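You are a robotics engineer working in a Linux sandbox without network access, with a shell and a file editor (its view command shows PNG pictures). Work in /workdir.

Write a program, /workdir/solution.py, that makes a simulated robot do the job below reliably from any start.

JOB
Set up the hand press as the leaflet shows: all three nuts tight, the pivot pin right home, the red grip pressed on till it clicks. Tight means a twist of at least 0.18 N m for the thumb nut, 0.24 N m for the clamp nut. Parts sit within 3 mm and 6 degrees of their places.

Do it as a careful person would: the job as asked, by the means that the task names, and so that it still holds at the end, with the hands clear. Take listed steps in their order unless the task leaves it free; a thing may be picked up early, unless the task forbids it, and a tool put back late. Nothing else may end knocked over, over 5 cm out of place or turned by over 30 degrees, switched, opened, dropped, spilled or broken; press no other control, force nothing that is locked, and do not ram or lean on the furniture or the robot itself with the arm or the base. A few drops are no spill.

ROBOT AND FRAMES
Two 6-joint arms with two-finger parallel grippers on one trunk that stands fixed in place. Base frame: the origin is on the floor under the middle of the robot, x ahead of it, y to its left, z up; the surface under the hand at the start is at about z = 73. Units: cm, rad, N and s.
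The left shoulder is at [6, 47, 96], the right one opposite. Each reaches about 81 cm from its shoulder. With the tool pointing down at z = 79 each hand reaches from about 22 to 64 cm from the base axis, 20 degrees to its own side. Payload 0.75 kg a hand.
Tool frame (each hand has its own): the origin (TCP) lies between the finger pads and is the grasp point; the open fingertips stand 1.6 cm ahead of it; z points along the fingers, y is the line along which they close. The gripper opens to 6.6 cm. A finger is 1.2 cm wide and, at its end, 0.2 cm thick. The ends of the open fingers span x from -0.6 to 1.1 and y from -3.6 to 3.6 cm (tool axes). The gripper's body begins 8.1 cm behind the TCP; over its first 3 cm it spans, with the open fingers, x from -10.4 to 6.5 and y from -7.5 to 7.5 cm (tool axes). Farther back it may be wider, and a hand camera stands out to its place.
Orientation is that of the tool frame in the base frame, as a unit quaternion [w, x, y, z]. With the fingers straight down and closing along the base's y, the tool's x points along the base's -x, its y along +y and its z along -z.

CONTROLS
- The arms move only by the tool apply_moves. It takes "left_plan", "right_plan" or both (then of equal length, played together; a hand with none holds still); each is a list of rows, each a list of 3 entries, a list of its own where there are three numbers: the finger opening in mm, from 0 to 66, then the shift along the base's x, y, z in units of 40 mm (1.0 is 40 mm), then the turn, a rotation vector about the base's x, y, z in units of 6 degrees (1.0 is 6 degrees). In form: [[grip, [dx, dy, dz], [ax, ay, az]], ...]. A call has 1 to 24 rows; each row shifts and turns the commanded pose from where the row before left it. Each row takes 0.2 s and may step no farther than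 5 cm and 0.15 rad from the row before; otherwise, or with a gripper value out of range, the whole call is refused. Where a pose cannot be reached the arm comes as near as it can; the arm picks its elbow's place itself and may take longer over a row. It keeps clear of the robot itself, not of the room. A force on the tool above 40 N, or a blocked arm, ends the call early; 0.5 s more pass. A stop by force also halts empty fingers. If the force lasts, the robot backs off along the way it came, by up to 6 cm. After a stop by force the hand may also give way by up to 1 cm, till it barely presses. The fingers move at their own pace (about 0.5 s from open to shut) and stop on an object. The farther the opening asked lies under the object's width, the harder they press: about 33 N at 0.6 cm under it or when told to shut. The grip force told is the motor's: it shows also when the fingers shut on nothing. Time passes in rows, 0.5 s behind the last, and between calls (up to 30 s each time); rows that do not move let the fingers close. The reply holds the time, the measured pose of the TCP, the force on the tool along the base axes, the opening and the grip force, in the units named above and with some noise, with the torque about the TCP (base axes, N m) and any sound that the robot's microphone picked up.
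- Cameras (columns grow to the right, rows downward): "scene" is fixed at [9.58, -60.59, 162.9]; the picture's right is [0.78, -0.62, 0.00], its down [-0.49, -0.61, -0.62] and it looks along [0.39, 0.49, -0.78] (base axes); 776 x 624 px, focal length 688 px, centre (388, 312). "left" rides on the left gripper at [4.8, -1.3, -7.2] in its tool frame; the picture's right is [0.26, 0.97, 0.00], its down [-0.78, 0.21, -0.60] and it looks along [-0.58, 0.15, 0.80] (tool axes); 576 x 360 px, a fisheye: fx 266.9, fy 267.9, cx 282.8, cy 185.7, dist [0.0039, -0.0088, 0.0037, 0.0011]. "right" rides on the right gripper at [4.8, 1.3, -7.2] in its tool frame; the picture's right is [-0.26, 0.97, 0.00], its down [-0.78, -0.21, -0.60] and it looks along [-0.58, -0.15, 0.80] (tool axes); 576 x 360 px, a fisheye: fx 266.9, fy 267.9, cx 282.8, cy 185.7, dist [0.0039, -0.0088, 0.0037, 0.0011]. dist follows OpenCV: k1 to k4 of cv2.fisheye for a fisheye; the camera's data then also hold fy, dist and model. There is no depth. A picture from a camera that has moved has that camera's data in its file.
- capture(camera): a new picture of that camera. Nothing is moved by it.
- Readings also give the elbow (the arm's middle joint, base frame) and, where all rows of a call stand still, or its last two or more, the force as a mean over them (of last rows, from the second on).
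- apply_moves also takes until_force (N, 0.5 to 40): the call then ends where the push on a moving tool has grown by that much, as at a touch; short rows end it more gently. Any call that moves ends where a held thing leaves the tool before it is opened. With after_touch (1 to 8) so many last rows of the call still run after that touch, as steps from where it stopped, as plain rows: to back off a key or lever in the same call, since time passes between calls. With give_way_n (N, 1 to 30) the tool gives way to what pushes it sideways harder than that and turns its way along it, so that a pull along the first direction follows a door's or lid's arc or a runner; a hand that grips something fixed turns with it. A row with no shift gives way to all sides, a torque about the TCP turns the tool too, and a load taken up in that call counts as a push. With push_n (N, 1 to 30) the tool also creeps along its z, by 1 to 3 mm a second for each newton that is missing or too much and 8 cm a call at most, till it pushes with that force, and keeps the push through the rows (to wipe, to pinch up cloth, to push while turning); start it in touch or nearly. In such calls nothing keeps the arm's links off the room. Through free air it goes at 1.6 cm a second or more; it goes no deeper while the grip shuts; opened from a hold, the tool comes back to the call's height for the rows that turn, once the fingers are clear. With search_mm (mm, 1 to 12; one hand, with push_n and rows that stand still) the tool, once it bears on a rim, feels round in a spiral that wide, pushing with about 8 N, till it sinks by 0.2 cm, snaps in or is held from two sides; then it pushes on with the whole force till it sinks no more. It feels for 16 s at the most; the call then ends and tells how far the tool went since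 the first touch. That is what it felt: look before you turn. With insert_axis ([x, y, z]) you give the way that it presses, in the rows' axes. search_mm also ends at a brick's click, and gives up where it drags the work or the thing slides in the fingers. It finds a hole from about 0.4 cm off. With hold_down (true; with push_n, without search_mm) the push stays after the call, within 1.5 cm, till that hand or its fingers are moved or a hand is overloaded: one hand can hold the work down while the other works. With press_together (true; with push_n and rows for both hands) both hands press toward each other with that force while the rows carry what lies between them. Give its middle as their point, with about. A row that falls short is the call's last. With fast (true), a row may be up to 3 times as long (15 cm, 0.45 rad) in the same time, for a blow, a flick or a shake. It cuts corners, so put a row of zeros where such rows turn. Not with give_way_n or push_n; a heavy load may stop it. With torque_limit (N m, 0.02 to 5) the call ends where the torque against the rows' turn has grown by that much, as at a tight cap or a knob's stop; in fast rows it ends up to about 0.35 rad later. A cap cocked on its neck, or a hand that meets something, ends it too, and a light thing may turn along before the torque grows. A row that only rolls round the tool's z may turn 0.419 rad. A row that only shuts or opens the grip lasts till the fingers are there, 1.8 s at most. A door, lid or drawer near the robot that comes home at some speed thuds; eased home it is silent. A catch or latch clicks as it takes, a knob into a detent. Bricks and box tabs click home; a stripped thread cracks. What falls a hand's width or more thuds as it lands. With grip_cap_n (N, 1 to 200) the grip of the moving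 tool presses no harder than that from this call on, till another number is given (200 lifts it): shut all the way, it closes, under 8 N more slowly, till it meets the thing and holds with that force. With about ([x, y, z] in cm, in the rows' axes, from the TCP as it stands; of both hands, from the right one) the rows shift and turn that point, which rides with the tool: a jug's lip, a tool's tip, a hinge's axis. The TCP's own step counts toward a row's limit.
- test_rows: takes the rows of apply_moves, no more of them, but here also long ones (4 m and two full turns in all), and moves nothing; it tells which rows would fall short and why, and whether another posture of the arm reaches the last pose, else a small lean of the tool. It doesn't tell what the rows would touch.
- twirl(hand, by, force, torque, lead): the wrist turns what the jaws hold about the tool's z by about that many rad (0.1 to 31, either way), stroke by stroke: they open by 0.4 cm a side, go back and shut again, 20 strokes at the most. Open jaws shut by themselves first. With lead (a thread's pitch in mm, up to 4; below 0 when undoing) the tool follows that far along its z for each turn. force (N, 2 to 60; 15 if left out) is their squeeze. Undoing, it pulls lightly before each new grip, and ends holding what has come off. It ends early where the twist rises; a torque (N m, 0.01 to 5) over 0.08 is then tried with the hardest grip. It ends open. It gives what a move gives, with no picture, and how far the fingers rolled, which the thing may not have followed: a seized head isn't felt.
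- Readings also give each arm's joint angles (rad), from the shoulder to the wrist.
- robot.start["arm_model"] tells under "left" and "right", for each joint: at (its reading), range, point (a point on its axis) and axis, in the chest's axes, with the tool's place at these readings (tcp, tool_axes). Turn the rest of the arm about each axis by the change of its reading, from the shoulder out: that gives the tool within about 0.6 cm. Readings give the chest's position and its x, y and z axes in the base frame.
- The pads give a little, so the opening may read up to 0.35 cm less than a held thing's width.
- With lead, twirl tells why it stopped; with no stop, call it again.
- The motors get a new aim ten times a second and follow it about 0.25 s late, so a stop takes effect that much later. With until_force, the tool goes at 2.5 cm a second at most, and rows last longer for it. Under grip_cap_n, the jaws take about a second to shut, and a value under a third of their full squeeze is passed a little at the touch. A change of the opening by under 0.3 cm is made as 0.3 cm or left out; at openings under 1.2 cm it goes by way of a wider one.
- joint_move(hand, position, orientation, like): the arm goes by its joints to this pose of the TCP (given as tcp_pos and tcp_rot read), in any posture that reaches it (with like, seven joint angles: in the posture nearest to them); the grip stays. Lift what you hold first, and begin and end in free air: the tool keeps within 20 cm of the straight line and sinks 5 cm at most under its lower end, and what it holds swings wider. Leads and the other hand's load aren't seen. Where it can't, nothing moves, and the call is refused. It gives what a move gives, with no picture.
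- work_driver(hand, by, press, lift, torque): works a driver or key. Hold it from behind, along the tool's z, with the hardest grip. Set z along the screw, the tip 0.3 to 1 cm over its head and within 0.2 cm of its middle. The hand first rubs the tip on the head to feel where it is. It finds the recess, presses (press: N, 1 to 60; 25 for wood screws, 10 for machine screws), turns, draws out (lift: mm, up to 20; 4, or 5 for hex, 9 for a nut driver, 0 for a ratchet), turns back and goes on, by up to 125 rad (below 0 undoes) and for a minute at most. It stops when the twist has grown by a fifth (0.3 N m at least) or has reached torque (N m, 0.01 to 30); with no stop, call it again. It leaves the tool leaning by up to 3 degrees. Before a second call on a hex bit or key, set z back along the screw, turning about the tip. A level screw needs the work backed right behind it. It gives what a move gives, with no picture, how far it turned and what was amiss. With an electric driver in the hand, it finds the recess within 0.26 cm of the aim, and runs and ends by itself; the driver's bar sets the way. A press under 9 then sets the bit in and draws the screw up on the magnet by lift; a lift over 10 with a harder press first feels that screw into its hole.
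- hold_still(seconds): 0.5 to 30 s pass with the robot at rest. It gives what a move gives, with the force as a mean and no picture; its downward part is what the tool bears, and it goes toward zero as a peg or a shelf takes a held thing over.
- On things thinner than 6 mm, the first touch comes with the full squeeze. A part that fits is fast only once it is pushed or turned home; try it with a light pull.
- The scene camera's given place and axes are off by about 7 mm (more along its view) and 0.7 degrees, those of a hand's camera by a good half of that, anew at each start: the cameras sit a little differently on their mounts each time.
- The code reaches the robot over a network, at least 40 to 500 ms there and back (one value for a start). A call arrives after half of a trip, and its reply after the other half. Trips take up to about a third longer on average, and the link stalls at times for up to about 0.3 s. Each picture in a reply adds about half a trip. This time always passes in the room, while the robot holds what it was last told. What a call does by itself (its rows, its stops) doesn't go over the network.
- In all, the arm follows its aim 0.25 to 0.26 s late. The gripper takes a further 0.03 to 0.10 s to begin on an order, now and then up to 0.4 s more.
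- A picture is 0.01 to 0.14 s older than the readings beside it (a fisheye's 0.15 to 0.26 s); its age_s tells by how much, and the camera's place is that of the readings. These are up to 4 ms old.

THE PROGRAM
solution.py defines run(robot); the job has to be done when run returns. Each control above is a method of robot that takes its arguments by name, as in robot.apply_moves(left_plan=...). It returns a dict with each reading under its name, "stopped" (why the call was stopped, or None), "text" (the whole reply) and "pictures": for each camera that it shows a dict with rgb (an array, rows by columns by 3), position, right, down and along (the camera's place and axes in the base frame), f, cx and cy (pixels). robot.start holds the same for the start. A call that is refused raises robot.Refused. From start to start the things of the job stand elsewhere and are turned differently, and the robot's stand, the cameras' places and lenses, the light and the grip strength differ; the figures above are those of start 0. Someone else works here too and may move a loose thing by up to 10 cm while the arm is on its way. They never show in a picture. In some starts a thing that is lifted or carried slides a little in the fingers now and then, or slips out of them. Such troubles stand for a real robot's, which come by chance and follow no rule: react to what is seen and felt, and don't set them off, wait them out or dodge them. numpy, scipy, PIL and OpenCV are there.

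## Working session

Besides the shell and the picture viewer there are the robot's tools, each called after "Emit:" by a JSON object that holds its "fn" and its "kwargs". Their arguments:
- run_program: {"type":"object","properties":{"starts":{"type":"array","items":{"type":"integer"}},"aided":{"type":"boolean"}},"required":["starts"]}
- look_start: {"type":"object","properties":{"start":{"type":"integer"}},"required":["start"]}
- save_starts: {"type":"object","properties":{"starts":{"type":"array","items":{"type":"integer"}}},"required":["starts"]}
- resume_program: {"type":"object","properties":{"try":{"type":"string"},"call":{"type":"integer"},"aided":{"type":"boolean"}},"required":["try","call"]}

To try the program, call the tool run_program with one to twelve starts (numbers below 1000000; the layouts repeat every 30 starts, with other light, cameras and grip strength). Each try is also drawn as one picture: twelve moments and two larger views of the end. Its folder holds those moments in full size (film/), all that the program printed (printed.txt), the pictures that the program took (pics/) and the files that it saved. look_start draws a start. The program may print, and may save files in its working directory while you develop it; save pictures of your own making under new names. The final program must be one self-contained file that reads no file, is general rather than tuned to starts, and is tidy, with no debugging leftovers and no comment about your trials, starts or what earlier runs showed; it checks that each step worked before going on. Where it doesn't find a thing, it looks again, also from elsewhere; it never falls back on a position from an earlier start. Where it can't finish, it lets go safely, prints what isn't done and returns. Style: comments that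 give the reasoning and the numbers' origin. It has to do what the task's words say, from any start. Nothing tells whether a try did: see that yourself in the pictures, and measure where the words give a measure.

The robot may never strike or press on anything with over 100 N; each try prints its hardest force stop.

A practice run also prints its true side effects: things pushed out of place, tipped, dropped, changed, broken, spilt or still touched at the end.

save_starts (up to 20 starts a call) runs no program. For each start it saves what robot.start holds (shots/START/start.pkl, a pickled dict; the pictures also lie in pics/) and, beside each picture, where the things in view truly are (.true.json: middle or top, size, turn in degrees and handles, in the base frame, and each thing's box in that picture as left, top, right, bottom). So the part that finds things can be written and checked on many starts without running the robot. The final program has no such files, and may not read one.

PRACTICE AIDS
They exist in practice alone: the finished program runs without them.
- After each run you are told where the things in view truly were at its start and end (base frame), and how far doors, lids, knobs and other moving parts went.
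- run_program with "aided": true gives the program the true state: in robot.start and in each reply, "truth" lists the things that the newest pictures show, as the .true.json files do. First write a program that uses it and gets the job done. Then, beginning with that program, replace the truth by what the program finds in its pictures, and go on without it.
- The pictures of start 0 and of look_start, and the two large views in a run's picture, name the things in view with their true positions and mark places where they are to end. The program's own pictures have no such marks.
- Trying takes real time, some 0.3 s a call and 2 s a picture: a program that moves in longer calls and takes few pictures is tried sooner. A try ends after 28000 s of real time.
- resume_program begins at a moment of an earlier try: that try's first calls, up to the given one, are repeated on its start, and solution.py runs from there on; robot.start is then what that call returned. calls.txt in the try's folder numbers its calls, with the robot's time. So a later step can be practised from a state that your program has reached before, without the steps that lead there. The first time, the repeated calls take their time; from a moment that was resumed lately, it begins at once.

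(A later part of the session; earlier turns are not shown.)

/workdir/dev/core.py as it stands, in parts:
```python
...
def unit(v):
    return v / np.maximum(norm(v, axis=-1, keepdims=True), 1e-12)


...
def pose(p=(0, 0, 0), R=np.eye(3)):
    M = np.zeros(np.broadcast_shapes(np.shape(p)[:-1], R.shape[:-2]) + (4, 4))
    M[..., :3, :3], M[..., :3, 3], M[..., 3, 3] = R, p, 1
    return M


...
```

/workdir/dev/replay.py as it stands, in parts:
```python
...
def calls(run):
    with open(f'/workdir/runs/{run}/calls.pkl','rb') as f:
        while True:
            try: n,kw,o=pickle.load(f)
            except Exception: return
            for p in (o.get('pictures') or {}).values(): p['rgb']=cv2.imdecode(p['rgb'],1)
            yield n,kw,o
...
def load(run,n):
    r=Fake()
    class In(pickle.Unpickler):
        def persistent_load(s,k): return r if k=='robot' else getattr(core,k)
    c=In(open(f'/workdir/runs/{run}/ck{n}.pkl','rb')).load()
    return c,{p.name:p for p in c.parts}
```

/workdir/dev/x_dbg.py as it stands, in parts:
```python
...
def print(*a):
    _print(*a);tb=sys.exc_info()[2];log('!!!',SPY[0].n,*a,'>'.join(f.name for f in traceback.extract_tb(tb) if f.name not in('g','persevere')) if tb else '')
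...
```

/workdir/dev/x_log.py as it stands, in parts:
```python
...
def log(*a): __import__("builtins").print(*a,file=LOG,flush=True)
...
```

Emit:
{"fn": "run_program", "kwargs": {"starts": [91,95,97,98,102,103,105,110,111,112,115,118], "aided": true}}

```text
start 91: the program ran to its end; ended at 252 s after 99 calls; force stops 0; side effects: press fence is still touched; picture: runs/042_start91/film.png
truly, at the start (base frame, cm): lower die middle [29.2, -8.3, 75.1], turned 48.0 degrees; guide fence middle [26.9, 15.0, 73.6], turned 85.0 degrees; square spacer middle [54.6, 13.6, 76.6], turned -11.0 degrees; press head middle [66.3, 16.7, 77.8], turned 34.0 degrees; thick washer middle [34.5, 18.5, 74.9], turned -90.0 degrees; return spring middle [51.4, -27.9, 75.0], turned -166.0 degrees; press ram middle [61.9, -29.4, 78.5], turned 24.0 degrees; press lever middle [53.3, -21.8, 77.6], turned -85.0 degrees; pivot pin middle [34.5, -26.1, 75.5], turned -37.0 degrees; thumb nut middle [38.7, 12.5, 74.5], turned -20.0 degrees; thumb nut middle [49.3, -8.2, 74.5], turned -3.0 degrees; clamp nut middle [34.4, 36.8, 74.9], turned -48.0 degrees; lever grip middle [38.3, -15.2, 77.1], turned 178.0 degrees; press work board middle [45.5, 2.5, 75.4], turned -90.0 degrees; press base middle [50.5, 2.5, 82.5], turned -90.0 degrees
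truly, at the end (base frame, cm): lower die middle [29.2, -8.3, 75.1], turned 48.0 degrees; guide fence middle [49.0, 2.2, 89.6], turned -90.0 degrees; square spacer middle [54.6, 13.6, 76.6], turned -11.0 degrees; press head middle [66.3, 16.7, 77.8], turned 34.0 degrees; thick washer middle [34.5, 18.5, 74.9], turned -90.0 degrees; return spring middle [51.4, -27.9, 75.0], turned -166.0 degrees; press ram middle [61.9, -29.4, 78.5], turned 24.0 degrees; press lever middle [53.3, -21.8, 77.6], turned -85.0 degrees; pivot pin middle [34.5, -26.1, 75.5], turned -37.0 degrees; thumb nut middle [38.7, 12.5, 74.5], turned -20.0 degrees; thumb nut middle [49.3, -8.2, 74.5], turned -3.0 degrees; lever grip middle [38.3, -15.2, 77.1], turned 178.0 degrees; press base middle [50.5, 2.5, 82.5], turned -90.0 degrees; press work board middle [45.5, 2.5, 75.4], turned -90.0 degrees; leaflet middle [77.1, -25.5, 86.3], turned -92.0 degrees
Setback: the fence sits askew in the fingers.
Setback: there is no place to put the fence down.
Setback: there is no place to put the fence down.
Setback: there is no place to put the fence down.
Not done: fit the fence; fit the die; fit the spacer; fit the left thumb nut; fit the right thumb nut; fit the head; fit the washer; fit the clamp nut; fit the spring; fit the ram; fit the lever; fit the pivot pin; fit the red grip.
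Setback: there is no place to put the fence down.
Setback: there is no place to put the fence down.
Setback: there is no place to put the fence down.
Setback: there is no place to put the fence down.

start 95: the program ran to its end; ended at 2083 s after 1027 calls; force stops 0; side effects: none; picture: runs/042_start95/film.png
truly, at the start (base frame, cm): lower die middle [26.8, -6.7, 74.3], turned 90.0 degrees; guide fence middle [33.6, 7.7, 74.5], turned 131.0 degrees; square spacer middle [66.6, 12.9, 74.6], turned -61.0 degrees; press head middle [56.7, 33.3, 78.2], turned 109.0 degrees; thick washer middle [34.5, 18.5, 74.9], turned -90.0 degrees; return spring middle [58.8, -7.6, 75.0], turned -73.0 degrees; press ram middle [52.1, -12.7, 78.5], turned 25.0 degrees; press lever middle [53.3, -21.8, 77.6], turned -85.0 degrees; pivot pin middle [34.5, -26.1, 75.5], turned -39.0 degrees; thumb nut middle [50.4, 12.6, 74.5], turned -17.0 degrees; thumb nut middle [42.3, -9.2, 74.5], turned 103.0 degrees; clamp nut middle [27.9, 17.6, 74.6], turned -134.0 degrees; lever grip middle [39.5, -15.5, 77.1], turned 67.0 degrees; press work board middle [45.5, 2.5, 75.4], turned -90.0 degrees; press base middle [50.5, 2.5, 82.5], turned -90.0 degrees
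truly, at the end (base frame, cm): lower die middle [45.6, 2.7, 76.0], turned -61.0 degrees; guide fence middle [49.3, 2.6, 76.5], turned 89.0 degrees; square spacer middle [56.1, 2.5, 78.6], turned -1.0 degrees; press head middle [50.7, 2.7, 85.6], turned -91.0 degrees; thick washer middle [56.0, 2.6, 90.0], turned -20.0 degrees; return spring middle [45.5, 2.8, 85.2], turned -98.0 degrees; press ram middle [45.6, 2.8, 82.9], turned 49.0 degrees; press lever middle [47.1, 2.7, 91.2], turned -91.0 degrees; pivot pin middle [50.3, 2.2, 88.5], turned 3.0 degrees; thumb nut middle [49.1, -2.4, 78.3], turned -20.0 degrees; thumb nut middle [49.3, 7.6, 78.3], turned 104.0 degrees; clamp nut middle [56.1, 2.5, 91.9], turned -56.0 degrees; lever grip middle [43.6, 2.7, 94.2], turned 41.0 degrees; leaflet middle [75.2, -27.3, 86.3], turned -94.0 degrees
Setback: the ram is not to be seen.
Setback: the die sticks on its way home.
Setback: the clamp nut is no longer where it was.
Setback: the spring is no longer where it was.
The press is set up.

start 97: the program ran to its end; ended at 1386 s after 733 calls; force stops 0; side effects: none; picture: runs/042_start97/film.png
truly, at the start (base frame, cm): lower die middle [43.1, 8.3, 75.1], turned -80.0 degrees; guide fence middle [23.1, -20.1, 74.3], turned -80.0 degrees; square spacer middle [52.0, 29.5, 76.6], turned -112.0 degrees; press head middle [52.6, 16.9, 78.2], turned -77.0 degrees; thick washer middle [29.5, 13.5, 74.9], turned -90.0 degrees; press ram middle [53.1, -22.8, 78.5], turned -146.0 degrees; press lever middle [48.3, -26.8, 77.6], turned -85.0 degrees; pivot pin middle [29.5, -31.1, 75.5], turned -38.0 degrees; thumb nut middle [37.8, 14.4, 74.5], turned -97.0 degrees; thumb nut middle [35.4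, -21.0, 74.5], turned -18.0 degrees; clamp nut middle [32.1, 18.4, 74.9], turned -90.0 degrees; lever grip middle [36.0, -29.1, 77.1], turned -10.0 degrees; press base middle [45.5, -2.5, 82.5], turned -90.0 degrees; press work board middle [40.5, -2.5, 75.4], turned -90.0 degrees
truly, at the end (base frame, cm): lower die middle [40.8, -2.5, 76.0], turned -50.0 degrees; guide fence middle [44.4, -2.5, 76.5], turned -90.0 degrees; square spacer middle [51.2, -2.4, 78.6], turned -91.0 degrees; press head middle [45.9, -2.4, 85.6], turned -90.0 degrees; thick washer middle [51.2, -2.4, 90.0], turned -104.0 degrees; return spring middle [40.8, -2.4, 85.2], turned 177.0 degrees; press ram middle [40.8, -2.4, 82.9], turned -143.0 degrees; press lever middle [42.2, -2.4, 91.2], turned -91.0 degrees; pivot pin middle [45.4, -2.9, 88.5], turned 3.0 degrees; thumb nut middle [44.3, 2.5, 78.3], turned -139.0 degrees; thumb nut middle [44.3, -7.5, 78.3], turned 24.0 degrees; clamp nut middle [51.2, -2.4, 91.9], turned 14.0 degrees; lever grip middle [38.7, -2.3, 94.2], turned 47.0 degrees; leaflet middle [74.1, -25.4, 86.3], turned -93.0 degrees
Setback: the right thumb nut is no longer where it was.
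The press is set up.

start 98: the program ran to its end; ended at 1332 s after 693 calls; force stops 1, the hardest at 40 N; side effects: press washer is still touched; picture: runs/042_start98/film.png
truly, at the start (base frame, cm): lower die middle [39.2, 3.9, 75.1], turned 52.0 degrees; guide fence middle [32.4, -2.3, 74.5], turned 101.0 degrees; square spacer middle [64.9, -4.1, 75.7], turned -161.0 degrees; press head middle [51.4, 27.4, 78.2], turned -170.0 degrees; thick washer middle [34.5, 8.5, 74.9], turned -90.0 degrees; return spring middle [64.4, 6.4, 74.1], turned 178.0 degrees; press ram middle [63.9, -40.3, 77.6], turned -88.0 degrees; press lever middle [53.3, -31.8, 77.6], turned -85.0 degrees; pivot pin middle [34.5, -36.1, 75.5], turned -44.0 degrees; thumb nut middle [43.3, 15.7, 74.5], turned -92.0 degrees; thumb nut middle [37.5, -16.9, 74.5], turned -126.0 degrees; clamp nut middle [35.7, 29.0, 74.9], turned -64.0 degrees; lever grip middle [44.6, -27.5, 77.1], turned 105.0 degrees; press base middle [50.5, -7.5, 82.5], turned -90.0 degrees; press work board middle [45.5, -7.5, 75.4], turned -90.0 degrees; leaflet middle [80.3, -34.4, 86.3], turned -91.0 degrees
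truly, at the end (base frame, cm): lower die middle [45.4, -6.4, 76.0], turned -22.0 degrees; guide fence middle [49.1, -6.3, 76.5], turned 91.0 degrees; square spacer middle [55.8, -6.3, 78.6], turned -179.0 degrees; press head middle [50.5, -6.4, 85.6], turned -89.0 degrees; thick washer middle [53.5, -5.9, 101.8], turned -101.0 degrees; return spring middle [64.4, 6.4, 74.1], turned 178.0 degrees; press ram middle [63.9, -40.3, 77.6], turned -88.0 degrees; press lever middle [53.4, -31.7, 77.6], turned -85.0 degrees; thumb nut middle [49.0, -11.4, 78.3], turned -148.0 degrees; thumb nut middle [48.9, -1.4, 78.3], turned -131.0 degrees; clamp nut middle [35.8, 29.1, 74.9], turned -64.0 degrees; lever grip middle [44.7, -27.4, 77.1], turned 105.0 degrees; press base middle [50.4, -6.4, 82.5], turned -89.0 degrees; press work board middle [45.6, -7.4, 75.4], turned -90.0 degrees; tape measure middle [47.3, 70.8, 74.0], turned 130.0 degrees; leaflet middle [80.3, -34.4, 86.3], turned -91.0 degrees
Setback: the hand met something.
Setback: the die isn't where it was left.
Setback: the washer sits askew in the fingers.
Setback: there is no place to put the washer down.
Setback: there is no place to put the washer down.
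Setback: there is no place to put the washer down.
Not done: fit the washer; fit the clamp nut; fit the spring; fit the ram; fit the lever; fit the pivot pin; fit the red grip.
Setback: there is no place to put the washer down.
Setback: there is no place to put the washer down.
Setback: there is no place to put the washer down.
Setback: there is no place to put the washer down.

start 102: the program ran to its end; ended at 435 s after 154 calls; force stops 0; side effects: none; picture: runs/042_start102/film.png
truly, at the start (base frame, cm): lower die middle [34.2, 15.0, 75.1], turned -3.0 degrees; guide fence middle [35.7, -5.6, 74.5], turned -125.0 degrees; square spacer middle [58.0, -10.9, 76.6], turned -96.0 degrees; press head middle [64.6, 26.3, 78.2], turned -63.0 degrees; thick washer middle [39.5, 18.5, 74.9], turned -90.0 degrees; return spring middle [66.7, -15.2, 75.0], turned 176.0 degrees; press ram middle [60.7, -26.8, 78.5], turned -131.0 degrees; press lever middle [58.3, -21.8, 77.6], turned -85.0 degrees; pivot pin middle [39.5, -26.1, 75.5], turned -44.0 degrees; thumb nut middle [41.6, 23.0, 74.5], turned 140.0 degrees; thumb nut middle [52.9, -7.3, 74.5], turned 91.0 degrees; clamp nut middle [35.0, 26.3, 74.9], turned 59.0 degrees; lever grip middle [54.3, -16.3, 77.1], turned 39.0 degrees; press work board middle [50.5, 2.5, 75.4], turned -90.0 degrees; press base middle [55.5, 2.5, 82.5], turned -90.0 degrees
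truly, at the end (base frame, cm): lower die middle [34.2, 15.0, 75.1], turned -3.0 degrees; guide fence middle [52.9, 2.5, 76.5], turned -78.0 degrees; square spacer middle [58.0, -10.9, 76.6], turned -95.0 degrees; press head middle [64.6, 26.3, 78.2], turned -63.0 degrees; thick washer middle [39.5, 18.5, 74.9], turned -90.0 degrees; return spring middle [66.7, -15.2, 75.0], turned 177.0 degrees; press ram middle [60.7, -26.8, 78.5], turned -131.0 degrees; press lever middle [58.3, -21.8, 77.6], turned -85.0 degrees; pivot pin middle [39.5, -26.2, 75.5], turned -36.0 degrees; thumb nut middle [41.6, 23.0, 74.5], turned 140.0 degrees; thumb nut middle [52.9, -7.3, 74.5], turned 91.0 degrees; clamp nut middle [35.0, 26.3, 74.9], turned 59.0 degrees; lever grip middle [54.3, -16.3, 77.1], turned 39.0 degrees
Setback: the fence isn't between the fingers.
Setback: the fence isn't seen in its place.
Setback: no hand can get at the fence.
Setback: no hand can get at the fence.
Not done: fit the fence; fit the die; fit the spacer; fit the left thumb nut; fit the right thumb nut; fit the head; fit the washer; fit the clamp nut; fit the spring; fit the ram; fit the lever; fit the pivot pin; fit the red grip.

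start 103: the program ran to its end; ended at 1615 s after 877 calls; force stops 2, the hardest at 40 N; side effects: none; picture: runs/042_start103/film.png
truly, at the start (base frame, cm): lower die middle [35.1, 10.1, 75.1], turned 108.0 degrees; guide fence middle [30.5, -1.9, 74.5], turned -68.0 degrees; square spacer middle [67.2, 14.0, 74.6], turned -8.0 degrees; press head middle [54.8, 24.2, 78.2], turned -101.0 degrees; thick washer middle [34.5, 18.5, 74.9], turned -90.0 degrees; return spring middle [59.7, -12.1, 75.0], turned -176.0 degrees; press ram middle [66.7, -33.9, 74.9], turned 72.0 degrees; press lever middle [53.3, -21.8, 77.6], turned -85.0 degrees; pivot pin middle [34.5, -26.1, 75.5], turned -38.0 degrees; thumb nut middle [50.4, 16.9, 74.5], turned -53.0 degrees; thumb nut middle [46.9, -12.5, 74.5], turned 86.0 degrees; clamp nut middle [33.8, 35.8, 74.9], turned -70.0 degrees; lever grip middle [41.8, -18.6, 77.1], turned -96.0 degrees; press base middle [50.5, 2.5, 82.5], turned -90.0 degrees; press work board middle [45.5, 2.5, 75.4], turned -90.0 degrees
truly, at the end (base frame, cm): lower die middle [45.6, 2.5, 76.0], turned 146.0 degrees; guide fence middle [49.2, 2.5, 76.5], turned -90.0 degrees; square spacer middle [56.1, 2.6, 78.6], turned 180.0 degrees; press head middle [50.7, 2.9, 85.7], turned -93.0 degrees; thick washer middle [56.1, 2.6, 90.0], turned -135.0 degrees; return spring middle [45.6, 3.1, 85.3], turned -169.0 degrees; press ram middle [45.6, 3.1, 83.0], turned 50.0 degrees; press lever middle [47.1, 3.0, 91.3], turned -91.0 degrees; pivot pin middle [47.0, -0.1, 77.2], turned -56.0 degrees; thumb nut middle [49.2, 7.6, 78.3], turned -143.0 degrees; thumb nut middle [49.2, -2.4, 78.3], turned 113.0 degrees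; clamp nut middle [56.1, 2.6, 91.9], turned 134.0 degrees; lever grip middle [41.8, -18.6, 77.1], turned -96.0 degrees
Setback: the pivot pin is not to be seen.
Setback: the hand met something.
Setback: the lever isn't seen in its place.
Setback: the lever isn't seen in its place.
Setback: the pivot pin isn't seen in its place.
Setback: no hand can get at the pivot pin.
Setback: no hand can get at the pivot pin.
Setback: no hand can get at the pivot pin.
Not done: fit the pivot pin; fit the red grip.

start 105: the program ran to its end; ended at 1436 s after 460 calls; force stops 0; side effects: none; picture: runs/042_start105/film.png
truly, at the start (base frame, cm): lower die middle [37.2, -31.9, 75.1], turned 88.0 degrees; guide fence middle [29.8, -4.9, 74.5], turned -52.0 degrees; square spacer middle [56.9, 22.1, 76.6], turned 138.0 degrees; press head middle [46.0, 25.0, 78.2], turned 167.0 degrees; thick washer middle [29.5, 18.5, 74.9], turned -90.0 degrees; return spring middle [59.2, 1.0, 74.0], turned 90.0 degrees; press ram middle [59.0, -15.2, 77.6], turned -106.0 degrees; press lever middle [48.3, -21.8, 77.6], turned -85.0 degrees; pivot pin middle [29.5, -26.1, 75.5], turned -38.0 degrees; thumb nut middle [33.6, 7.2, 74.5], turned -66.0 degrees; thumb nut middle [43.7, -16.5, 74.5], turned 32.0 degrees; clamp nut middle [27.5, 29.7, 74.9], turned 125.0 degrees; lever grip middle [33.8, -20.4, 77.1], turned -133.0 degrees; press work board middle [40.5, 2.5, 75.4], turned -90.0 degrees; press base middle [45.5, 2.5, 82.5], turned -90.0 degrees; leaflet middle [73.5, -23.7, 86.3], turned -86.0 degrees
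truly, at the end (base frame, cm): lower die middle [37.2, -31.9, 75.1], turned 88.0 degrees; guide fence middle [29.8, -4.9, 74.5], turned -52.0 degrees; square spacer middle [56.9, 22.1, 76.6], turned 138.0 degrees; press head middle [46.0, 25.0, 78.2], turned 167.0 degrees; thick washer middle [29.5, 18.5, 74.9], turned -90.0 degrees; return spring middle [29.9, 10.2, 74.9], turned 150.0 degrees; press ram middle [59.0, -15.2, 77.6], turned -106.0 degrees; press lever middle [48.3, -21.8, 77.6], turned -85.0 degrees; pivot pin middle [29.5, -26.1, 75.5], turned -36.0 degrees; thumb nut middle [33.6, 7.2, 74.5], turned -66.0 degrees; thumb nut middle [43.7, -16.5, 74.5], turned 32.0 degrees; clamp nut middle [27.5, 29.7, 74.9], turned 125.0 degrees; lever grip middle [33.8, -20.4, 77.1], turned -133.0 degrees; leaflet middle [73.5, -23.7, 86.3], turned -86.0 degrees
Setback: the spring isn't where it was left.
Setback: the spring is not to be seen.
Setback: the spring is not to be seen.
Setback: the spring is not to be seen.
Not done: bring the parts within reach; fit the fence; fit the die; fit the spacer; fit the left thumb nut; fit the right thumb nut; fit the head; fit the washer; fit the clamp nut; fit the spring; fit the ram; fit the lever; fit the pivot pin; fit the red grip.

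start 110: the program ran to its end; ended at 1726 s after 936 calls; force stops 0; side effects: none; picture: runs/042_start110/film.png
truly, at the start (base frame, cm): lower die middle [43.9, -22.3, 75.1], turned 101.0 degrees; guide fence middle [29.4, -21.8, 74.5], turned -73.0 degrees; square spacer middle [53.9, -20.8, 76.6], turned 26.0 degrees; press head middle [58.3, 25.2, 78.2], turned 61.0 degrees; thick washer middle [34.5, 13.5, 74.9], turned -90.0 degrees; return spring middle [65.0, -33.9, 74.0], turned 88.0 degrees; press ram middle [60.8, -20.1, 78.5], turned 80.0 degrees; press lever middle [53.3, -26.8, 77.6], turned -85.0 degrees; pivot pin middle [34.5, -31.1, 75.5], turned -44.0 degrees; thumb nut middle [46.6, 11.3, 74.5], turned 3.0 degrees; thumb nut middle [37.6, -14.4, 74.5], turned 15.0 degrees; clamp nut middle [29.3, 28.9, 74.9], turned -44.0 degrees; lever grip middle [41.6, -28.7, 77.1], turned 17.0 degrees; press work board middle [45.5, -2.5, 75.4], turned -90.0 degrees; press base middle [50.5, -2.5, 82.5], turned -90.0 degrees
truly, at the end (base frame, cm): lower die middle [45.6, -2.3, 76.0], turned 63.0 degrees; guide fence middle [49.2, -2.4, 76.5], turned 88.0 degrees; square spacer middle [56.0, -2.7, 78.6], turned 88.0 degrees; press head middle [50.7, -2.5, 85.6], turned -92.0 degrees; thick washer middle [56.1, -2.7, 90.0], turned 167.0 degrees; return spring middle [45.6, -2.2, 85.2], turned -56.0 degrees; press ram middle [45.6, -2.3, 82.9], turned 90.0 degrees; press lever middle [47.1, -2.4, 91.2], turned -92.0 degrees; pivot pin middle [50.2, -3.0, 88.5], turned 1.0 degrees; thumb nut middle [49.0, -7.5, 78.3], turned 43.0 degrees; thumb nut middle [49.3, 2.5, 78.3], turned -63.0 degrees; clamp nut middle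 [56.1, -2.7, 91.9], turned 15.0 degrees; lever grip middle [43.6, -2.2, 94.2], turned 0.0 degrees
Setback: the spring is not to be seen.
Setback: the head slipped out.
The press is set up.

start 111: the program ran to its end; ended at 1775 s after 942 calls; force stops 0; side effects: none; picture: runs/042_start111/film.png
truly, at the start (base frame, cm): lower die middle [41.4, -35.4, 75.1], turned -20.0 degrees; guide fence middle [33.3, -11.8, 74.5], turned -111.0 degrees; square spacer middle [52.6, -13.6, 76.6], turned -14.0 degrees; press head middle [52.3, 25.9, 78.2], turned 105.0 degrees; thick washer middle [34.5, 13.5, 74.9], turned -90.0 degrees; return spring middle [53.2, -41.5, 75.0], turned 52.0 degrees; press ram middle [54.3, -31.1, 78.5], turned 105.0 degrees; press lever middle [53.3, -26.8, 77.6], turned -85.0 degrees; pivot pin middle [34.5, -31.1, 75.5], turned -34.0 degrees; thumb nut middle [43.8, 16.3, 74.5], turned 87.0 degrees; thumb nut middle [45.3, -16.7, 74.5], turned 91.0 degrees; clamp nut middle [27.6, 20.8, 74.5], turned -95.0 degrees; lever grip middle [45.8, -29.6, 77.1], turned -172.0 degrees; press work board middle [45.5, -2.5, 75.4], turned -90.0 degrees; press base middle [50.5, -2.5, 82.5], turned -90.0 degrees
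truly, at the end (base frame, cm): lower die middle [45.8, -2.1, 76.0], turned 122.0 degrees; guide fence middle [49.4, -2.0, 76.5], turned 91.0 degrees; square spacer middle [56.2, -2.1, 78.6], turned 0.0 degrees; press head middle [50.9, -2.0, 85.6], turned -89.0 degrees; thick washer middle [56.2, -2.0, 90.0], turned -144.0 degrees; return spring middle [45.8, -2.0, 85.2], turned 54.0 degrees; press ram middle [45.8, -2.0, 82.9], turned 126.0 degrees; press lever middle [47.2, -2.0, 91.3], turned -91.0 degrees; pivot pin middle [50.4, -2.5, 88.5], turned 7.0 degrees; thumb nut middle [49.4, -7.1, 78.3], turned 13.0 degrees; thumb nut middle [49.3, 2.9, 78.3], turned 20.0 degrees; clamp nut middle [56.2, -2.0, 91.9], turned 38.0 degrees; lever grip middle [43.7, -1.9, 94.2], turned -176.0 degrees; leaflet middle [77.7, -31.9, 86.3], turned -95.0 degrees
Setback: the ram is not to be seen.
Setback: the spacer sticks on its way home.
The press is set up.

start 112: the program ran to its end; ended at 292 s after 108 calls; force stops 0; side effects: press fence is still touched; picture: runs/042_start112/film.png
truly, at the start (base frame, cm): lower die middle [31.7, 5.6, 74.3], turned 90.0 degrees; guide fence middle [36.6, -11.3, 74.5], turned 53.0 degrees; square spacer middle [58.2, 9.9, 76.6], turned -78.0 degrees; press head middle [61.6, 22.7, 78.2], turned -54.0 degrees; thick washer middle [39.5, 13.5, 74.9], turned -90.0 degrees; press ram middle [67.0, -26.0, 78.5], turned -72.0 degrees; press lever middle [58.3, -26.8, 77.6], turned -85.0 degrees; pivot pin middle [39.5, -31.1, 75.5], turned -39.0 degrees; thumb nut middle [50.0, 14.4, 74.5], turned 143.0 degrees; thumb nut middle [45.0, -15.4, 74.5], turned 113.0 degrees; clamp nut middle [38.7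, 28.0, 74.9], turned 44.0 degrees; lever grip middle [50.8, -21.6, 77.1], turned 87.0 degrees; press work board middle [50.5, -2.5, 75.4], turned -90.0 degrees; press base middle [55.5, -2.5, 82.5], turned -90.0 degrees
truly, at the end (base frame, cm): lower die middle [31.7, 5.6, 74.3], turned 90.0 degrees; guide fence middle [54.0, -2.6, 86.3], turned 90.0 degrees; square spacer middle [58.2, 9.9, 76.6], turned -78.0 degrees; press head middle [61.6, 22.7, 78.2], turned -54.0 degrees; thick washer middle [39.5, 13.5, 74.9], turned -90.0 degrees; return spring middle [59.7, -39.3, 75.0], turned 170.0 degrees; press ram middle [67.0, -26.0, 78.5], turned -72.0 degrees; press lever middle [58.3, -26.8, 77.6], turned -85.0 degrees; pivot pin middle [39.5, -31.1, 75.5], turned -36.0 degrees; thumb nut middle [50.0, 14.4, 74.5], turned 143.0 degrees; thumb nut middle [45.0, -15.4, 74.5], turned 113.0 degrees; clamp nut middle [38.7, 28.0, 74.9], turned 44.0 degrees; lever grip middle [50.8, -21.6, 77.1], turned 87.0 degrees; press base middle [55.5, -2.5, 82.5], turned -90.0 degrees; press work board middle [50.5, -2.5, 75.4], turned -90.0 degrees; leaflet middle [84.7, -26.1, 86.3], turned -85.0 degrees
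Setback: the fence sits askew in the fingers.
Setback: there is no place to put the fence down.
Setback: there is no place to put the fence down.
Setback: there is no place to put the fence down.
Not done: fit the fence; fit the die; fit the spacer; fit the left thumb nut; fit the right thumb nut; fit the head; fit the washer; fit the clamp nut; fit the spring; fit the ram; fit the lever; fit the pivot pin; fit the red grip.
Setback: there is no place to put the fence down.
Setback: there is no place to put the fence down.
Setback: there is no place to put the fence down.
Setback: there is no place to put the fence down.

start 115: the program ran to its end; ended at 303 s after 95 calls; force stops 0; side effects: none; picture: runs/042_start115/film.png
truly, at the start (base frame, cm): lower die middle [28.1, -25.2, 74.2], turned 75.0 degrees; guide fence middle [31.2, 5.5, 74.5], turned -53.0 degrees; square spacer middle [65.3, 21.1, 75.7], turned 68.0 degrees; press head middle [56.7, 26.7, 78.2], turned 12.0 degrees; thick washer middle [34.5, 18.5, 74.9], turned -90.0 degrees; return spring middle [62.2, 1.3, 75.0], turned -164.0 degrees; press ram middle [53.8, -17.1, 78.5], turned -97.0 degrees; press lever middle [53.3, -21.8, 77.6], turned -85.0 degrees; pivot pin middle [34.5, -26.1, 75.5], turned -42.0 degrees; thumb nut middle [50.4, 17.6, 74.5], turned 99.0 degrees; thumb nut middle [44.7, -9.9, 74.5], turned -87.0 degrees; clamp nut middle [39.7, 20.4, 74.9], turned -36.0 degrees; lever grip middle [41.3, -21.8, 77.1], turned -79.0 degrees; press work board middle [45.5, 2.5, 75.4], turned -90.0 degrees; press base middle [50.5, 2.5, 82.5], turned -90.0 degrees; leaflet middle [74.4, -26.2, 86.3], turned -87.0 degrees
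truly, at the end (base frame, cm): lower die middle [28.1, -25.2, 74.2], turned 75.0 degrees; guide fence middle [31.2, 5.5, 74.5], turned -53.0 degrees; square spacer middle [65.3, 21.1, 75.7], turned 68.0 degrees; press head middle [56.7, 26.7, 78.2], turned 12.0 degrees; thick washer middle [34.5, 18.5, 74.9], turned -90.0 degrees; return spring middle [62.2, 1.3, 75.0], turned -164.0 degrees; press ram middle [53.8, -17.1, 78.5], turned -97.0 degrees; press lever middle [53.3, -21.8, 77.6], turned -85.0 degrees; pivot pin middle [34.5, -26.1, 75.5], turned -36.0 degrees; thumb nut middle [50.4, 17.6, 74.5], turned 99.0 degrees; thumb nut middle [44.7, -9.9, 74.5], turned -87.0 degrees; clamp nut middle [39.7, 20.4, 74.9], turned -36.0 degrees; lever grip middle [41.3, -21.8, 77.1], turned -79.0 degrees; leaflet middle [74.4, -26.2, 86.3], turned -87.0 degrees
Setback: no hand can get at the spring.
Setback: no hand can get at the spring.
Setback: no hand can get at the spring.
Setback: no hand can get at the spring.
Not done: bring the parts within reach; fit the fence; fit the die; fit the spacer; fit the left thumb nut; fit the right thumb nut; fit the head; fit the washer; fit the clamp nut; fit the spring; fit the ram; fit the lever; fit the pivot pin; fit the red grip.

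start 118: the program ran to its end; ended at 2159 s after 1036 calls; force stops 0; side effects: none; picture: runs/042_start118/film.png
truly, at the start (base frame, cm): lower die middle [43.9, -32.2, 75.1], turned 23.0 degrees; guide fence middle [32.2, -5.5, 74.5], turned 156.0 degrees; square spacer middle [67.7, 15.0, 74.6], turned -72.0 degrees; press head middle [53.5, 29.1, 78.2], turned -31.0 degrees; thick washer middle [34.5, 18.5, 74.9], turned -90.0 degrees; return spring middle [63.8, -25.2, 74.1], turned -132.0 degrees; press ram middle [57.9, -16.2, 78.5], turned 108.0 degrees; press lever middle [53.3, -21.8, 77.6], turned -85.0 degrees; pivot pin middle [34.5, -26.1, 75.5], turned -42.0 degrees; thumb nut middle [49.3, 14.0, 74.5], turned 59.0 degrees; thumb nut middle [41.4, -18.3, 74.5], turned 95.0 degrees; clamp nut middle [39.1, 31.1, 74.9], turned 23.0 degrees; lever grip middle [45.0, -23.2, 77.1], turned -94.0 degrees; press work board middle [45.5, 2.5, 75.4], turned -90.0 degrees; press base middle [50.5, 2.5, 82.5], turned -90.0 degrees
truly, at the end (base frame, cm): lower die middle [45.8, 2.6, 76.0], turned -147.0 degrees; guide fence middle [49.4, 2.6, 76.5], turned 90.0 degrees; square spacer middle [56.2, 2.6, 78.6], turned -90.0 degrees; press head middle [50.9, 2.6, 85.6], turned -90.0 degrees; thick washer middle [56.2, 2.6, 90.0], turned -136.0 degrees; return spring middle [45.7, 2.6, 85.2], turned -98.0 degrees; press ram middle [45.8, 2.6, 82.9], turned -19.0 degrees; press lever middle [47.2, 2.7, 91.3], turned -90.0 degrees; pivot pin middle [50.4, 2.1, 88.5], turned 5.0 degrees; thumb nut middle [49.3, -2.4, 78.3], turned 82.0 degrees; thumb nut middle [49.3, 7.6, 78.3], turned 130.0 degrees; clamp nut middle [56.2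, 2.6, 91.9], turned 157.0 degrees; lever grip middle [43.8, 2.7, 94.2], turned -96.0 degrees
Setback: the die sticks on its way home.
Setback: the die isn't where it was left.
Setback: the ram slipped out.
The press is set up.
```

```bash
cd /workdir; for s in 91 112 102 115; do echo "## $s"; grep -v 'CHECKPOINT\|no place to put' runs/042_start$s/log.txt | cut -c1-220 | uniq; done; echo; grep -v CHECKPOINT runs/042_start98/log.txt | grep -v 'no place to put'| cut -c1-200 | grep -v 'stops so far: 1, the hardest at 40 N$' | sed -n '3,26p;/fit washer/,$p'
```

```text
## 91
===== take_stock t 0 cpu 4
61 survey 21 cpu 10
67 recognise 6 cpu 42 fence [-23.7 12.5 -0.4] t3 T[0.1 -0.0 0.1] t0|head [15.8 14.2 3.9] t6 T[-0.0 0.0 0.0] t6
===== lay_out t 184 cpu 67
===== fit fence t 184 cpu 76
67 plan  (0,0.5) left final 2.2 tilts [24.4 24.0] cpu 0
89 measured 0.83 0.79 part 0.86 [-1.7 -0.3 -0.7 0.3 0.1 -0.6]
!!! 89 Setback: the fence sits askew in the fingers. fit>enter>line_up
!!! 94 Not done: fit the fence; fit the die; fit the spacer; fit the left thumb nut; fit the right thumb nut; fit the head; fit the washer; fit the clamp nut; fit the spring; fit the ram; fit the lever; fit the pivot pin
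===== let_go t 248 cpu 79
END t 252 cpu 80 MB 307
## 112
===== take_stock t 0 cpu 4
67 survey 24 cpu 11
72 recognise 5 cpu 36 
===== lay_out t 214 cpu 62
===== fit fence t 214 cpu 70
72 plan   right final 2.2 tilts [42.0 42.0] cpu 0
99 measured 0.81 0.80 part 0.86 [-0.5 0.2 -0.6 0.2 0.2 0.7]
!!! 99 Setback: the fence sits askew in the fingers. fit>enter>line_up
!!! 104 Not done: fit the fence; fit the die; fit the spacer; fit the left thumb nut; fit the right thumb nut; fit the head; fit the washer; fit the clamp nut; fit the spring; fit the ram; fit the lever; fit the pivot pi
===== let_go t 288 cpu 73
END t 292 cpu 73 MB 325
## 102
===== take_stock t 0 cpu 5
63 survey 20 cpu 9
68 recognise 5 cpu 34 
===== lay_out t 218 cpu 57
===== fit fence t 218 cpu 67
68 plan   left final 2.2 tilts [48.0 48.0] cpu 0
79 feed 7 [0.1 -0.5 0.1 -0.1 0.3 7.3] J3 56 F [-7.3 9.4 4.6]
!!! 80 Setback: the fence isn't between the fingers. fit>fetch>carry_out>close_on
92 survey 4 cpu 2
92 recognise 0 cpu 4 fence [-19.8 -8.1 0.6] t0 T[0.0 -0.0 0.0] t0
92 plan   left final 2.2 tilts [54.0 54.0] cpu 0
114 measured 0.75 0.79 part 0.76 [-0.2 -0.1 0.6 -0.5 0.2 0.6]
130 feed 16 [0.1 0.1 0.3 -0.6 0.7 0.5] J3 57 F [12.0 -6.8 -1.1]
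132 feed 1 [-0.0 0.1 0.3 -0.7 0.7 18.1] J3 57 F [-6.9 3.8 4.0]
   TEXT 133 the left tool went since the first touch: [-0.18, 0.01, -0.06]
139 feed 6 [0.3 -0.2 0.7 -2.1 -0.8 1.3] J3 57 F [-16.2 18.5 16.3]
149 examine 0.84 0.81 part 0.71 [1.7 7.9 43.9] T[-0.2 0.2 -0.2] t0 base [0.2 -2.2 0.4]
!!! 149 Setback: the fence isn't seen in its place. fit>is_home>examine>examine
!!! 150 Setback: no hand can get at the fence. fit>fetch>make_way
!!! 151 Setback: no hand can get at the fence. fit>fetch>make_way
!!! 151 Not done: fit the fence; fit the die; fit the spacer; fit the left thumb nut; fit the right thumb nut; fit the head; fit the washer; fit the clamp nut; fit the spring; fit the ram; fit the lever; fit the pivot pi
===== let_go t 423 cpu 80
END t 434 cpu 80 MB 308
## 115
===== take_stock t 0 cpu 5
53 survey 15 cpu 9
53 recognise 0 cpu 32 
===== lay_out t 124 cpu 54
79 feed 22 [0.4 0.6 0.0 0.8 0.7 0.1] J3 60 F [-7.6 6.7 4.2]
!!! 90 Setback: no hand can get at the spring. lay_out>make_way
!!! 91 Setback: no hand can get at the spring. lay_out>make_way
!!! 92 Setback: no hand can get at the spring. lay_out>make_way
!!! 93 Setback: no hand can get at the spring. lay_out>make_way
!!! 93 Not done: bring the parts within reach; fit the fence; fit the die; fit the spacer; fit the left thumb nut; fit the right thumb nut; fit the head; fit the washer; fit the clamp nut; fit the spring; fit the ram; fi
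===== let_go t 276 cpu 172
END t 303 cpu 172 MB 286

90 recognise 17 cpu 64 
===== lay_out t 278 cpu 92
118 plan spacer (-12,1.4) right park[8.0 -14.0 0.0] 4.28 tilts [60.0 60.0] cpu 7
144 feed 24 [0.2 -0.1 0.4 -1.3 -0.4 -1.3] J3 52 F [-10.3 -6.5 7.9]
156 feed 8 [0.2 -0.0 0.2 3.7 2.4 4.3] J3 100 F [-9.8 -3.8 9.7]
===== fit fence t 475 cpu 126
196 plan   right final 2.2 tilts [36.0 36.0] cpu 0
214 measured 0.87 0.67 part 0.91 [-0.3 0.3 -0.6 0.3 0.1 -0.1]
222 feed 8 [-0.3 0.2 0.0 -0.8 -0.5 -2.1] J3 75 F [-10.3 -5.8 4.0]
228 feed 5 [0.1 -0.3 0.4 1.3 1.4 1.6] J3 74 F [-20.7 -16.6 14.3]
235 examine 0.80 0.83 part 0.91 [-0.5 1.3 1.9] T[0.0 0.0 0.0] t0 base [1.7 -3.0 8.0]
===== fit die t 540 cpu 130
235 plan   right final 2.58 tilts [18.0 18.0] cpu 1
259 measured 0.84 0.81 part 0.77 [0.2 1.4 0.8 0.2 0.0 -0.1]
272 feed 13 [0.2 -0.3 -0.3 1.1 1.0 2.0] J3 79 F [-1.3 -0.1 10.1]
274 measured 0.84 0.81 part 0.72 [0.1 1.0 0.0 0.7 -0.1 -0.5]
277 feed 3 [0.3 -0.6 0.1 2.0 1.7 2.1] J3 80 F [-7.1 -8.7 13.1]
   TEXT 278 the right tool went since the first touch: [-0.04, -0.14, -0.89] | stopped in row 3 (right hand): it sank and bears again, or is held from two sides; the commanded pose is now the measured
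282 feed 2 [0.0 -0.6 -0.3 4.8 3.3 5.4] J3 79 F [-11.8 -13.1 6.5]
   TEXT 283 the right tool went since the first touch: [0.0, -0.01, -0.07]
   TEXT 293 stops so far: 1, the hardest at 40 N | stopped in row 1 (right hand): the force on the tool passed its limit at 40 N (the readings are from after the stop); the commanded pose is now the m
!!! 293 Setback: the hand met something. fit>seat>feed
305 feed 8 [-0.7 0.8 0.2 -1.1 -0.6 -0.3] J3 93 F [-7.0 -3.9 4.0]
!!! 311 Setback: the die isn't where it was left. recover>put_aside>set_down>check
===== fit washer t 1276 cpu 198
657 plan   right final 3.0 tilts [30.0 30.0] cpu 0
682 measured 0.84 0.85 part 0.84 [-0.1 -0.2 -0.0 0.2 -0.1 -0.1]
!!! 682 Setback: the washer sits askew in the fingers. fit>enter>line_up
!!! 689 Not done: fit the washer; fit the clamp nut; fit the spring; fit the ram; fit the lever; fit the pivot pin; fit the red grip. work
===== let_go t 1328 cpu 200
END t 1332 cpu 200 MB 358
```

```bash
cd /workdir && cat > st <<'EOF'
#!/bin/bash
# ./st run 'step regex' [starts]: the log of one step over starts
r=$1;p=$2;shift;shift
for d in $( [ -n "$1" ] && for s in "$@"; do echo runs/${r}_start$s; done || ls -d runs/${r}_* ); do awk -v p="$p" -v d=${d##*start} '/^=====/{on=($0~p); if(on)print "## " d " " $0; next} on' $d/log.txt; done | grep -v 'CHECKPOINT\|hardest at [0-9]* N$\|Not done' | sed -E 's/; the commanded pose.*//;s/the (left|right) tool went since the first touch:/went/;s/ \| stopped in row [0-9]+ \([a-z ]*\)//;s/ and bears again, or is held from two sides//;s/stops so far[^|]*//;s/=====//;s/measured [0-9. ]*part/meas/;s/examine [0-9. ]*part/exam/;s/([ [-])0\./\1./g;s/-\.0([] ])/0\1/g;s/ cpu [0-9]*$//;s/Setback: //' | cut -c1-170
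EOF
chmod +x st; ./st 042 'fit die' 95 97 103 110 111 118; ./st 042 'fit spacer' 111 110
```

```text
## 95  fit die t 522
190 plan   right park[-12.8 -5.7 1.3] 2.58 tilts [.0 .0]
218 feed 8 [-.1 .1 0 -.9 1.6 3.5] J3 66 F [-9.4 -15.2 10.9]
224 plan   right final 2.58 tilts [36.0 54.0]
252 meas .82 [-.6 -.1 -.4 -.3 .2 .5]
266 feed 14 [-.2 .4 0 .5 .1 -.6] J3 77 F [-7.3 -13.1 5.2]
270 feed 2 [.1 -.3 -.1 1.6 1.6 5.3] J3 76 F [-13.9 -20.8 15.4]
   TEXT 271 went [.1, .05, -.23]
273 feed 2 [1.1 .4 .3 .5 1.3 4.7] J3 77 F [-5.4 -9.8 10.2]
   TEXT 274 went [.15, .14, -.42]
!!! 274 the die sticks on its way home. fit>seat
290 feed 9 [.6 -.1 .2 -.4 .4 3.1] J3 76 F [-5.0 -12.9 10.3]
298 plan   left final 2.58 tilts [12.0 12.0]
320 meas .85 [.6 1.3 -.2 0 -.2 .0]
340 feed 20 [-.1 .1 .1 -.3 .3 -.3] J3 56 F [3.7 -4.5 2.5]
347 feed 5 [-.1 -.2 0 .8 -.7 1.7] J3 56 F [-14.9 18.8 12.1]
354 exam .81 [-.1 .6 1.0] T[0 0 0] t0 base [-.3 .6 1.2]
## 97  fit die t 391
163 plan   left final 2.58 tilts [18.0 18.0]
186 meas .76 [.4 1.2 1.1 .0 0 .4]
198 feed 12 [.0 -.1 -.1 -.3 -.2 .4] J3 60 F [.5 -2.2 2.0]
204 feed 4 [-.3 -.3 -.2 .7 -.9 1.7] J3 60 F [-5.3 4.7 10.3]
211 exam .83 [0 .5 .4] T[.1 .0 0] t0 base [-.1 .1 -.1]
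## 103  fit die t 387
140 plan   left final 2.58 tilts [18.0 18.0]
161 meas .82 [.1 1.2 -.1 .3 .1 -.1]
170 feed 9 [.7 .5 -.1 -.4 .5 -.8] J3 64 F [-11.4 15.5 2.5]
176 feed 4 [.6 .3 -.1 .4 -.6 2.1] J3 64 F [-7.3 8.3 13.4]
182 exam .82 [.0 .6 .9] T[.1 -.1 -.1] t0 base [0 -.1 0]
## 110  fit die t 579
225 plan   right final 2.58 tilts [18.0 18.0]
250 meas .78 [0 1.1 -.2 .1 .4 .3]
262 feed 12 [.4 -.4 .1 .3 .7 1.3] J3 67 F [4.6 6.3 8.2]
269 feed 5 [.5 -.5 .2 .8 1.1 1.8] J3 67 F [-10.7 -12.5 13.4]
275 exam .80 [.1 .8 .6] T[.1 .0 -.1] t0 base [.0 -.1 .1]
## 111  fit die t 682
245 plan   right final 2.58 tilts [18.0 18.0]
267 meas .70 [-.3 .8 .0 -.1 .2 .3]
282 feed 15 [-.5 .0 -.1 1.3 .3 1.0] J3 57 F [-.5 -.3 9.4]
288 feed 4 [-.2 -.2 -.1 1.2 .5 1.6] J3 58 F [3.0 6.4 11.8]
294 exam .79 [.0 .6 .4] T[.0 .0 -.1] t0 base [.0 .2 .5]
## 118  fit die t 299
112 plan   right final 2.58 tilts [30.0 30.0]
139 meas .92 [-.2 .7 1.4 .5 -.3 .1]
159 feed 20 [-.1 .2 -.1 1.2 .8 1.9] J3 62 F [-1.2 -1.1 7.5]
161 meas .87 [-.3 .7 0 .1 0 .1]
164 feed 3 [.2 -.1 -.1 2.2 2.2 2.5] J3 61 F [-8.6 -11.0 8.2]
   TEXT 165 went [-.09, -.12, -.91]: it sank
169 feed 2 [.5 .0 0 2.5 2.1 7.2] J3 61 F [-16.3 -23.3 7.7]
   TEXT 170 went [.13, -.01, -.34]: it sank
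179 feed 9 [2.6 -2.2 .1 12.4 11.4 12.5] J3 60 F [-9.1 -13.7 12.6]
   TEXT 180 went [-.07, -.02, -.19]
!!! 180 the die sticks on its way home. fit>seat
196 feed 10 [-.1 -.3 .1 .1 .1 1.7] J3 64 F [-8.0 -3.8 12.1]
!!! 204 the die isn't where it was left. recover>put_aside>set_down>check
211 survey 3
216 recognise 5 cpu 5 die [-4.7 -34.1 1.3] t90 T[0 0 .0] t90
216 plan   right final 2.58 tilts [42.0 48.0]
239 meas .86 [-.1 0 .3 .3 .4 -.2]
258 feed 19 [.5 -.3 -.4 .2 1.0 1.9] J3 76 F [-4.4 -4.6 5.6]
260 meas .82 [-.2 .2 .0 .2 .1 -.5]
264 feed 4 [.9 -.8 -.3 1.5 1.4 2.4] J3 76 F [-5.6 -8.9 11.5]
   TEXT 265 went [-.03, -.02, -.89]: it sank
270 feed 3 [1.8 -.9 -.2 3.8 5.0 15.2] J3 75 F [-.5 -.5 3.2]
   TEXT 271 went [.09, -.18, -.25]
284 feed 13 [1.2 -1.0 1.1 2.4 1.8 1.1] J3 76 F [-17.5 -21.0 21.6]
294 exam .84 [.1 .5 .7] T[0 .0 -.1] t0 base [-.1 .7 .8]
## 111  fit spacer t 757
294 plan   right final 3.2 tilts [54.0 54.0]
316 meas .76 [-.4 .2 .2 .0 .1 .0]
328 feed 12 [-.5 .6 -.1 .5 -.4 -2.7] J3 53 F [-9.9 -12.8 -1.4]
331 feed 1 [-.4 .2 -.2 1.3 .1 121.0] J3 53 F [-3.5 .2 5.2]
   TEXT 332 went [.0, .01, -.72]: it sank
334 feed 2 [0 -.5 -.3 2.4 .7 112.4] J3 54 F [-3.9 1.1 4.4]
   TEXT 335 went [-.02, .02, -.68]: it sank
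!!! 335 the spacer sticks on its way home. fit>seat
350 feed 8 [.2 -.3 -.4 3.2 1.2 4.3] J3 142 F [-5.4 -2.9 9.9]
356 plan   right final 4.28 tilts [42.0 42.0]
384 meas .75 [.5 -.5 .5 -.2 .1 .4]
393 feed 9 [-.5 .6 -.1 -.4 -.5 0] J3 61 F [-10.9 -9.9 -1.7]
411 feed 16 [-.2 .2 -.2 -.2 -.4 -.6] J3 66 F [-12.0 -10.4 2.2]
417 exam .76 [.1 .3 .5] T[.0 .0 -.1] t0 base [.4 1.8 1.3]
## 110  fit spacer t 651
275 plan   right final 4.28 tilts [42.0 42.0]
301 meas .70 [-.1 -.3 -.1 2.9 -.1 2.8]
309 feed 8 [-.1 -.3 -.1 -.2 -.5 -.4] J3 65 F [12.3 11.2 .8]
329 feed 18 [.8 -.8 -.3 -.6 -.8 .2] J3 70 F [-9.1 -6.6 3.9]
335 exam .82 [.3 .6 .9] T[0 .0 -.1] t0 base [-.1 -.3 .1]
```

```bash
cd /workdir && cat > dev/tr3.py <<'EOF'
from replay import *
# tr3 run side a b : radial/tangential/z (mm) relative to call b, aim steps, force
run,s=sys.argv[1:3];s={'l':'left','r':'right'}[s[0]];a,b=map(int,sys.argv[3:5]);L=[]
with open(f'/workdir/runs/{run}/calls.pkl','rb') as f:
    for i in range(b+1):
        n,kw,o=pickle.load(f)
        if i>=a and n!='capture': L.append((i,kw,o))
p0=np.array(L[-1][2][s+'_tcp_pos']);r=unit((p0-[6,47 if s=='left' else -47,0])*[1,1,0]);R=np.array([r,np.cross(Z,r),Z]);f=lambda v,k=1:' '.join('%5.*f'%(k,x) for x in v)
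for i,kw,o in L:
    P=kw.get(s+'_plan',[]);print(i,len(P),'d',f(R@sum(np.array(r[1]) for r in P)*40) if P else '',' p',f(R@(o[s+'_tcp_pos']-p0)*10),' F',f(R@o[s+'_wrist_force'],0),o[s+'_gripper_width'],'push'*('push_n' in kw))
EOF
./py tr3.py 042_start118 r 139 180; ./py tr3.py 042_start98 r 262 272
```

```text
140 1 d  -2.4  -1.8 -11.8  p -16.2   4.5  12.0  F   -17    -2     2 2.47 
141 2 d  -2.0  -2.3  -9.1  p -15.3   1.5   7.3  F     2     0     3 2.47 
142 1 d   0.5   0.5  -0.0  p -15.8   1.6   5.2  F    -8    -2     3 2.47 
143 1 d   0.8   0.4  -0.0  p -15.8   1.5   4.8  F   -10    -1     3 2.47 
144 1 d   0.8   0.5  -0.0  p -15.8   1.2   2.6  F   -19    -3     2 2.47 
145 1 d   0.9   0.7  -0.0  p -15.1   0.7   3.0  F   -17    -2     2 2.47 
146 1 d   0.5   1.1  -0.0  p -14.2   1.6   3.2  F   -18    -2     2 2.47 
147 1 d  -0.1   0.5  -0.0  p -14.0   1.8   3.2  F   -17    -2     2 2.47 
148 1 d  -0.2   0.3  -0.0  p -14.3   2.9   3.0  F    -5    -1     2 2.47 
149 1 d  -0.0  -0.4   0.0  p -14.3   3.3   2.9  F   -12    -2     2 2.47 
150 1 d  -0.1  -0.7   0.0  p -14.2   3.3   2.9  F    -9    -1     2 2.47 
151 1 d  -0.2  -0.7   0.0  p -14.2   3.3   2.8  F    -7    -1     1 2.47 
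152 1 d  -0.2  -0.7   0.0  p -14.2   3.0   2.7  F    -4     1     1 2.47 
153 1 d  -0.1  -0.5   0.0  p -14.2   2.6   2.5  F    -3    -0     1 2.47 
154 1 d   0.0  -0.0  -2.0  p -13.6   2.8   2.3  F     5     1     2 2.47 
155 1 d  -0.5  -0.4   0.0  p -13.8   2.7   2.0  F     1     0     2 2.47 
156 1 d  -0.4  -0.3   0.0  p -13.9   2.5   1.6  F     5     1     2 2.47 
157 1 d  -0.3  -0.2  -2.0  p -13.4   2.6   1.4  F     4     2     3 2.47 
158 1 d   0.0  -0.0  -2.0  p -13.3   2.0   1.1  F     3     1     3 2.47 
159 1 d   0.0  -0.0  -2.0  p -13.2   1.8   0.9  F    -2     0     8 2.47 
162 1 d   3.2   0.3   4.6  p -13.1   1.7   1.0  F   -18    -1     4 2.47 
163 1 d   1.3  -0.3  -1.2  p -12.5   1.7   1.1  F   -12    -1     7 2.47 
164 1 d   0.0  -0.0  -2.0  p -11.6   1.6   1.5  F   -14    -0     8 2.47 
165 3 d   0.0   0.0   0.0  p -13.1   1.5  -7.6  F    -2    -0     3 2.44 push
166 0 d   p -13.3   1.5  -7.4  F     0    -0    -0 2.44 
167 0 d   p -13.3   1.5  -7.4  F     1    -0    -0 2.44 
168 1 d   6.0   1.3   9.6  p -12.4   1.4  -3.0  F   -23    -2     1 2.44 
169 2 d   1.4  -0.3  -6.3  p -11.7   1.1  -2.8  F   -28    -2     8 2.44 
170 3 d   0.0   0.0   0.0  p -10.7  -0.1  -6.2  F     7     3     5 2.44 push
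171 2 d   3.5  -0.1   9.7  p  -7.0   0.6   9.4  F   -18    -1     3 2.44 
172 1 d   1.3  -0.3  -1.3  p  -5.1   0.6   8.2  F    -5    -0     3 2.44 
173 1 d   0.0  -0.0  -2.0  p  -3.7   0.8   8.7  F    -6    -0     3 2.44 
174 1 d   0.0  -0.0  -2.0  p  -4.1   0.3   5.8  F    -5    -2     2 2.44 
175 1 d   0.0  -0.0  -2.6  p  -3.9   0.4   4.5  F    -4     0     3 2.44 
176 1 d   0.0  -0.0  -3.2  p  -3.5   0.2   2.3  F    -4    -0     5 2.44 
177 2 d   0.0  -0.0  -4.3  p  -2.2  -0.2   2.1  F    -5    -0     6 2.44 
178 2 d   0.0  -0.0  -4.4  p  -1.1  -0.2   2.0  F    -9    -1    10 2.44 
179 2 d   0.0  -0.0  -4.5  p   0.5  -0.4   1.7  F   -16    -1    13 2.44 
180 3 d   0.0   0.0   0.0  p   0.0   0.0   0.0  F   -13    -1    14 2.44 push
262 1 d   2.8  -0.5  -0.0  p  -3.2   1.2   3.1  F   -10    -1     3 2.47 
263 1 d   1.3  -0.8  -0.0  p  -2.1  -0.6   2.6  F    -8    -1     3 2.47 
264 1 d   0.6   0.5  -0.0  p  -1.2   0.1   2.6  F    -9    -1     4 2.47 
265 1 d   0.0  -0.0  -2.0  p  -1.1   0.5   0.8  F    -6    -1     4 2.47 
266 1 d  -0.2  -0.3   0.0  p  -0.7   0.7   0.8  F    -5     0     3 2.47 
267 1 d  -0.4  -0.5   0.0  p  -0.7   0.7   0.7  F    -5    -1     4 2.47 
268 1 d  -0.4  -0.5   0.0  p  -0.8   0.8   0.7  F     1     0     2 2.47 
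269 1 d  -0.4  -0.5   0.0  p  -0.7   0.7   0.5  F    -2     0     3 2.47 
270 1 d   0.0  -0.0  -2.0  p  -0.6   0.4   0.3  F    -4     0     4 2.47 
271 1 d   0.0  -0.0  -2.0  p  -0.1   0.1   0.1  F    -1     1     6 2.47 
272 1 d   0.0  -0.0  -2.0  p   0.0   0.0   0.0  F    -1     1    10 2.47 
```

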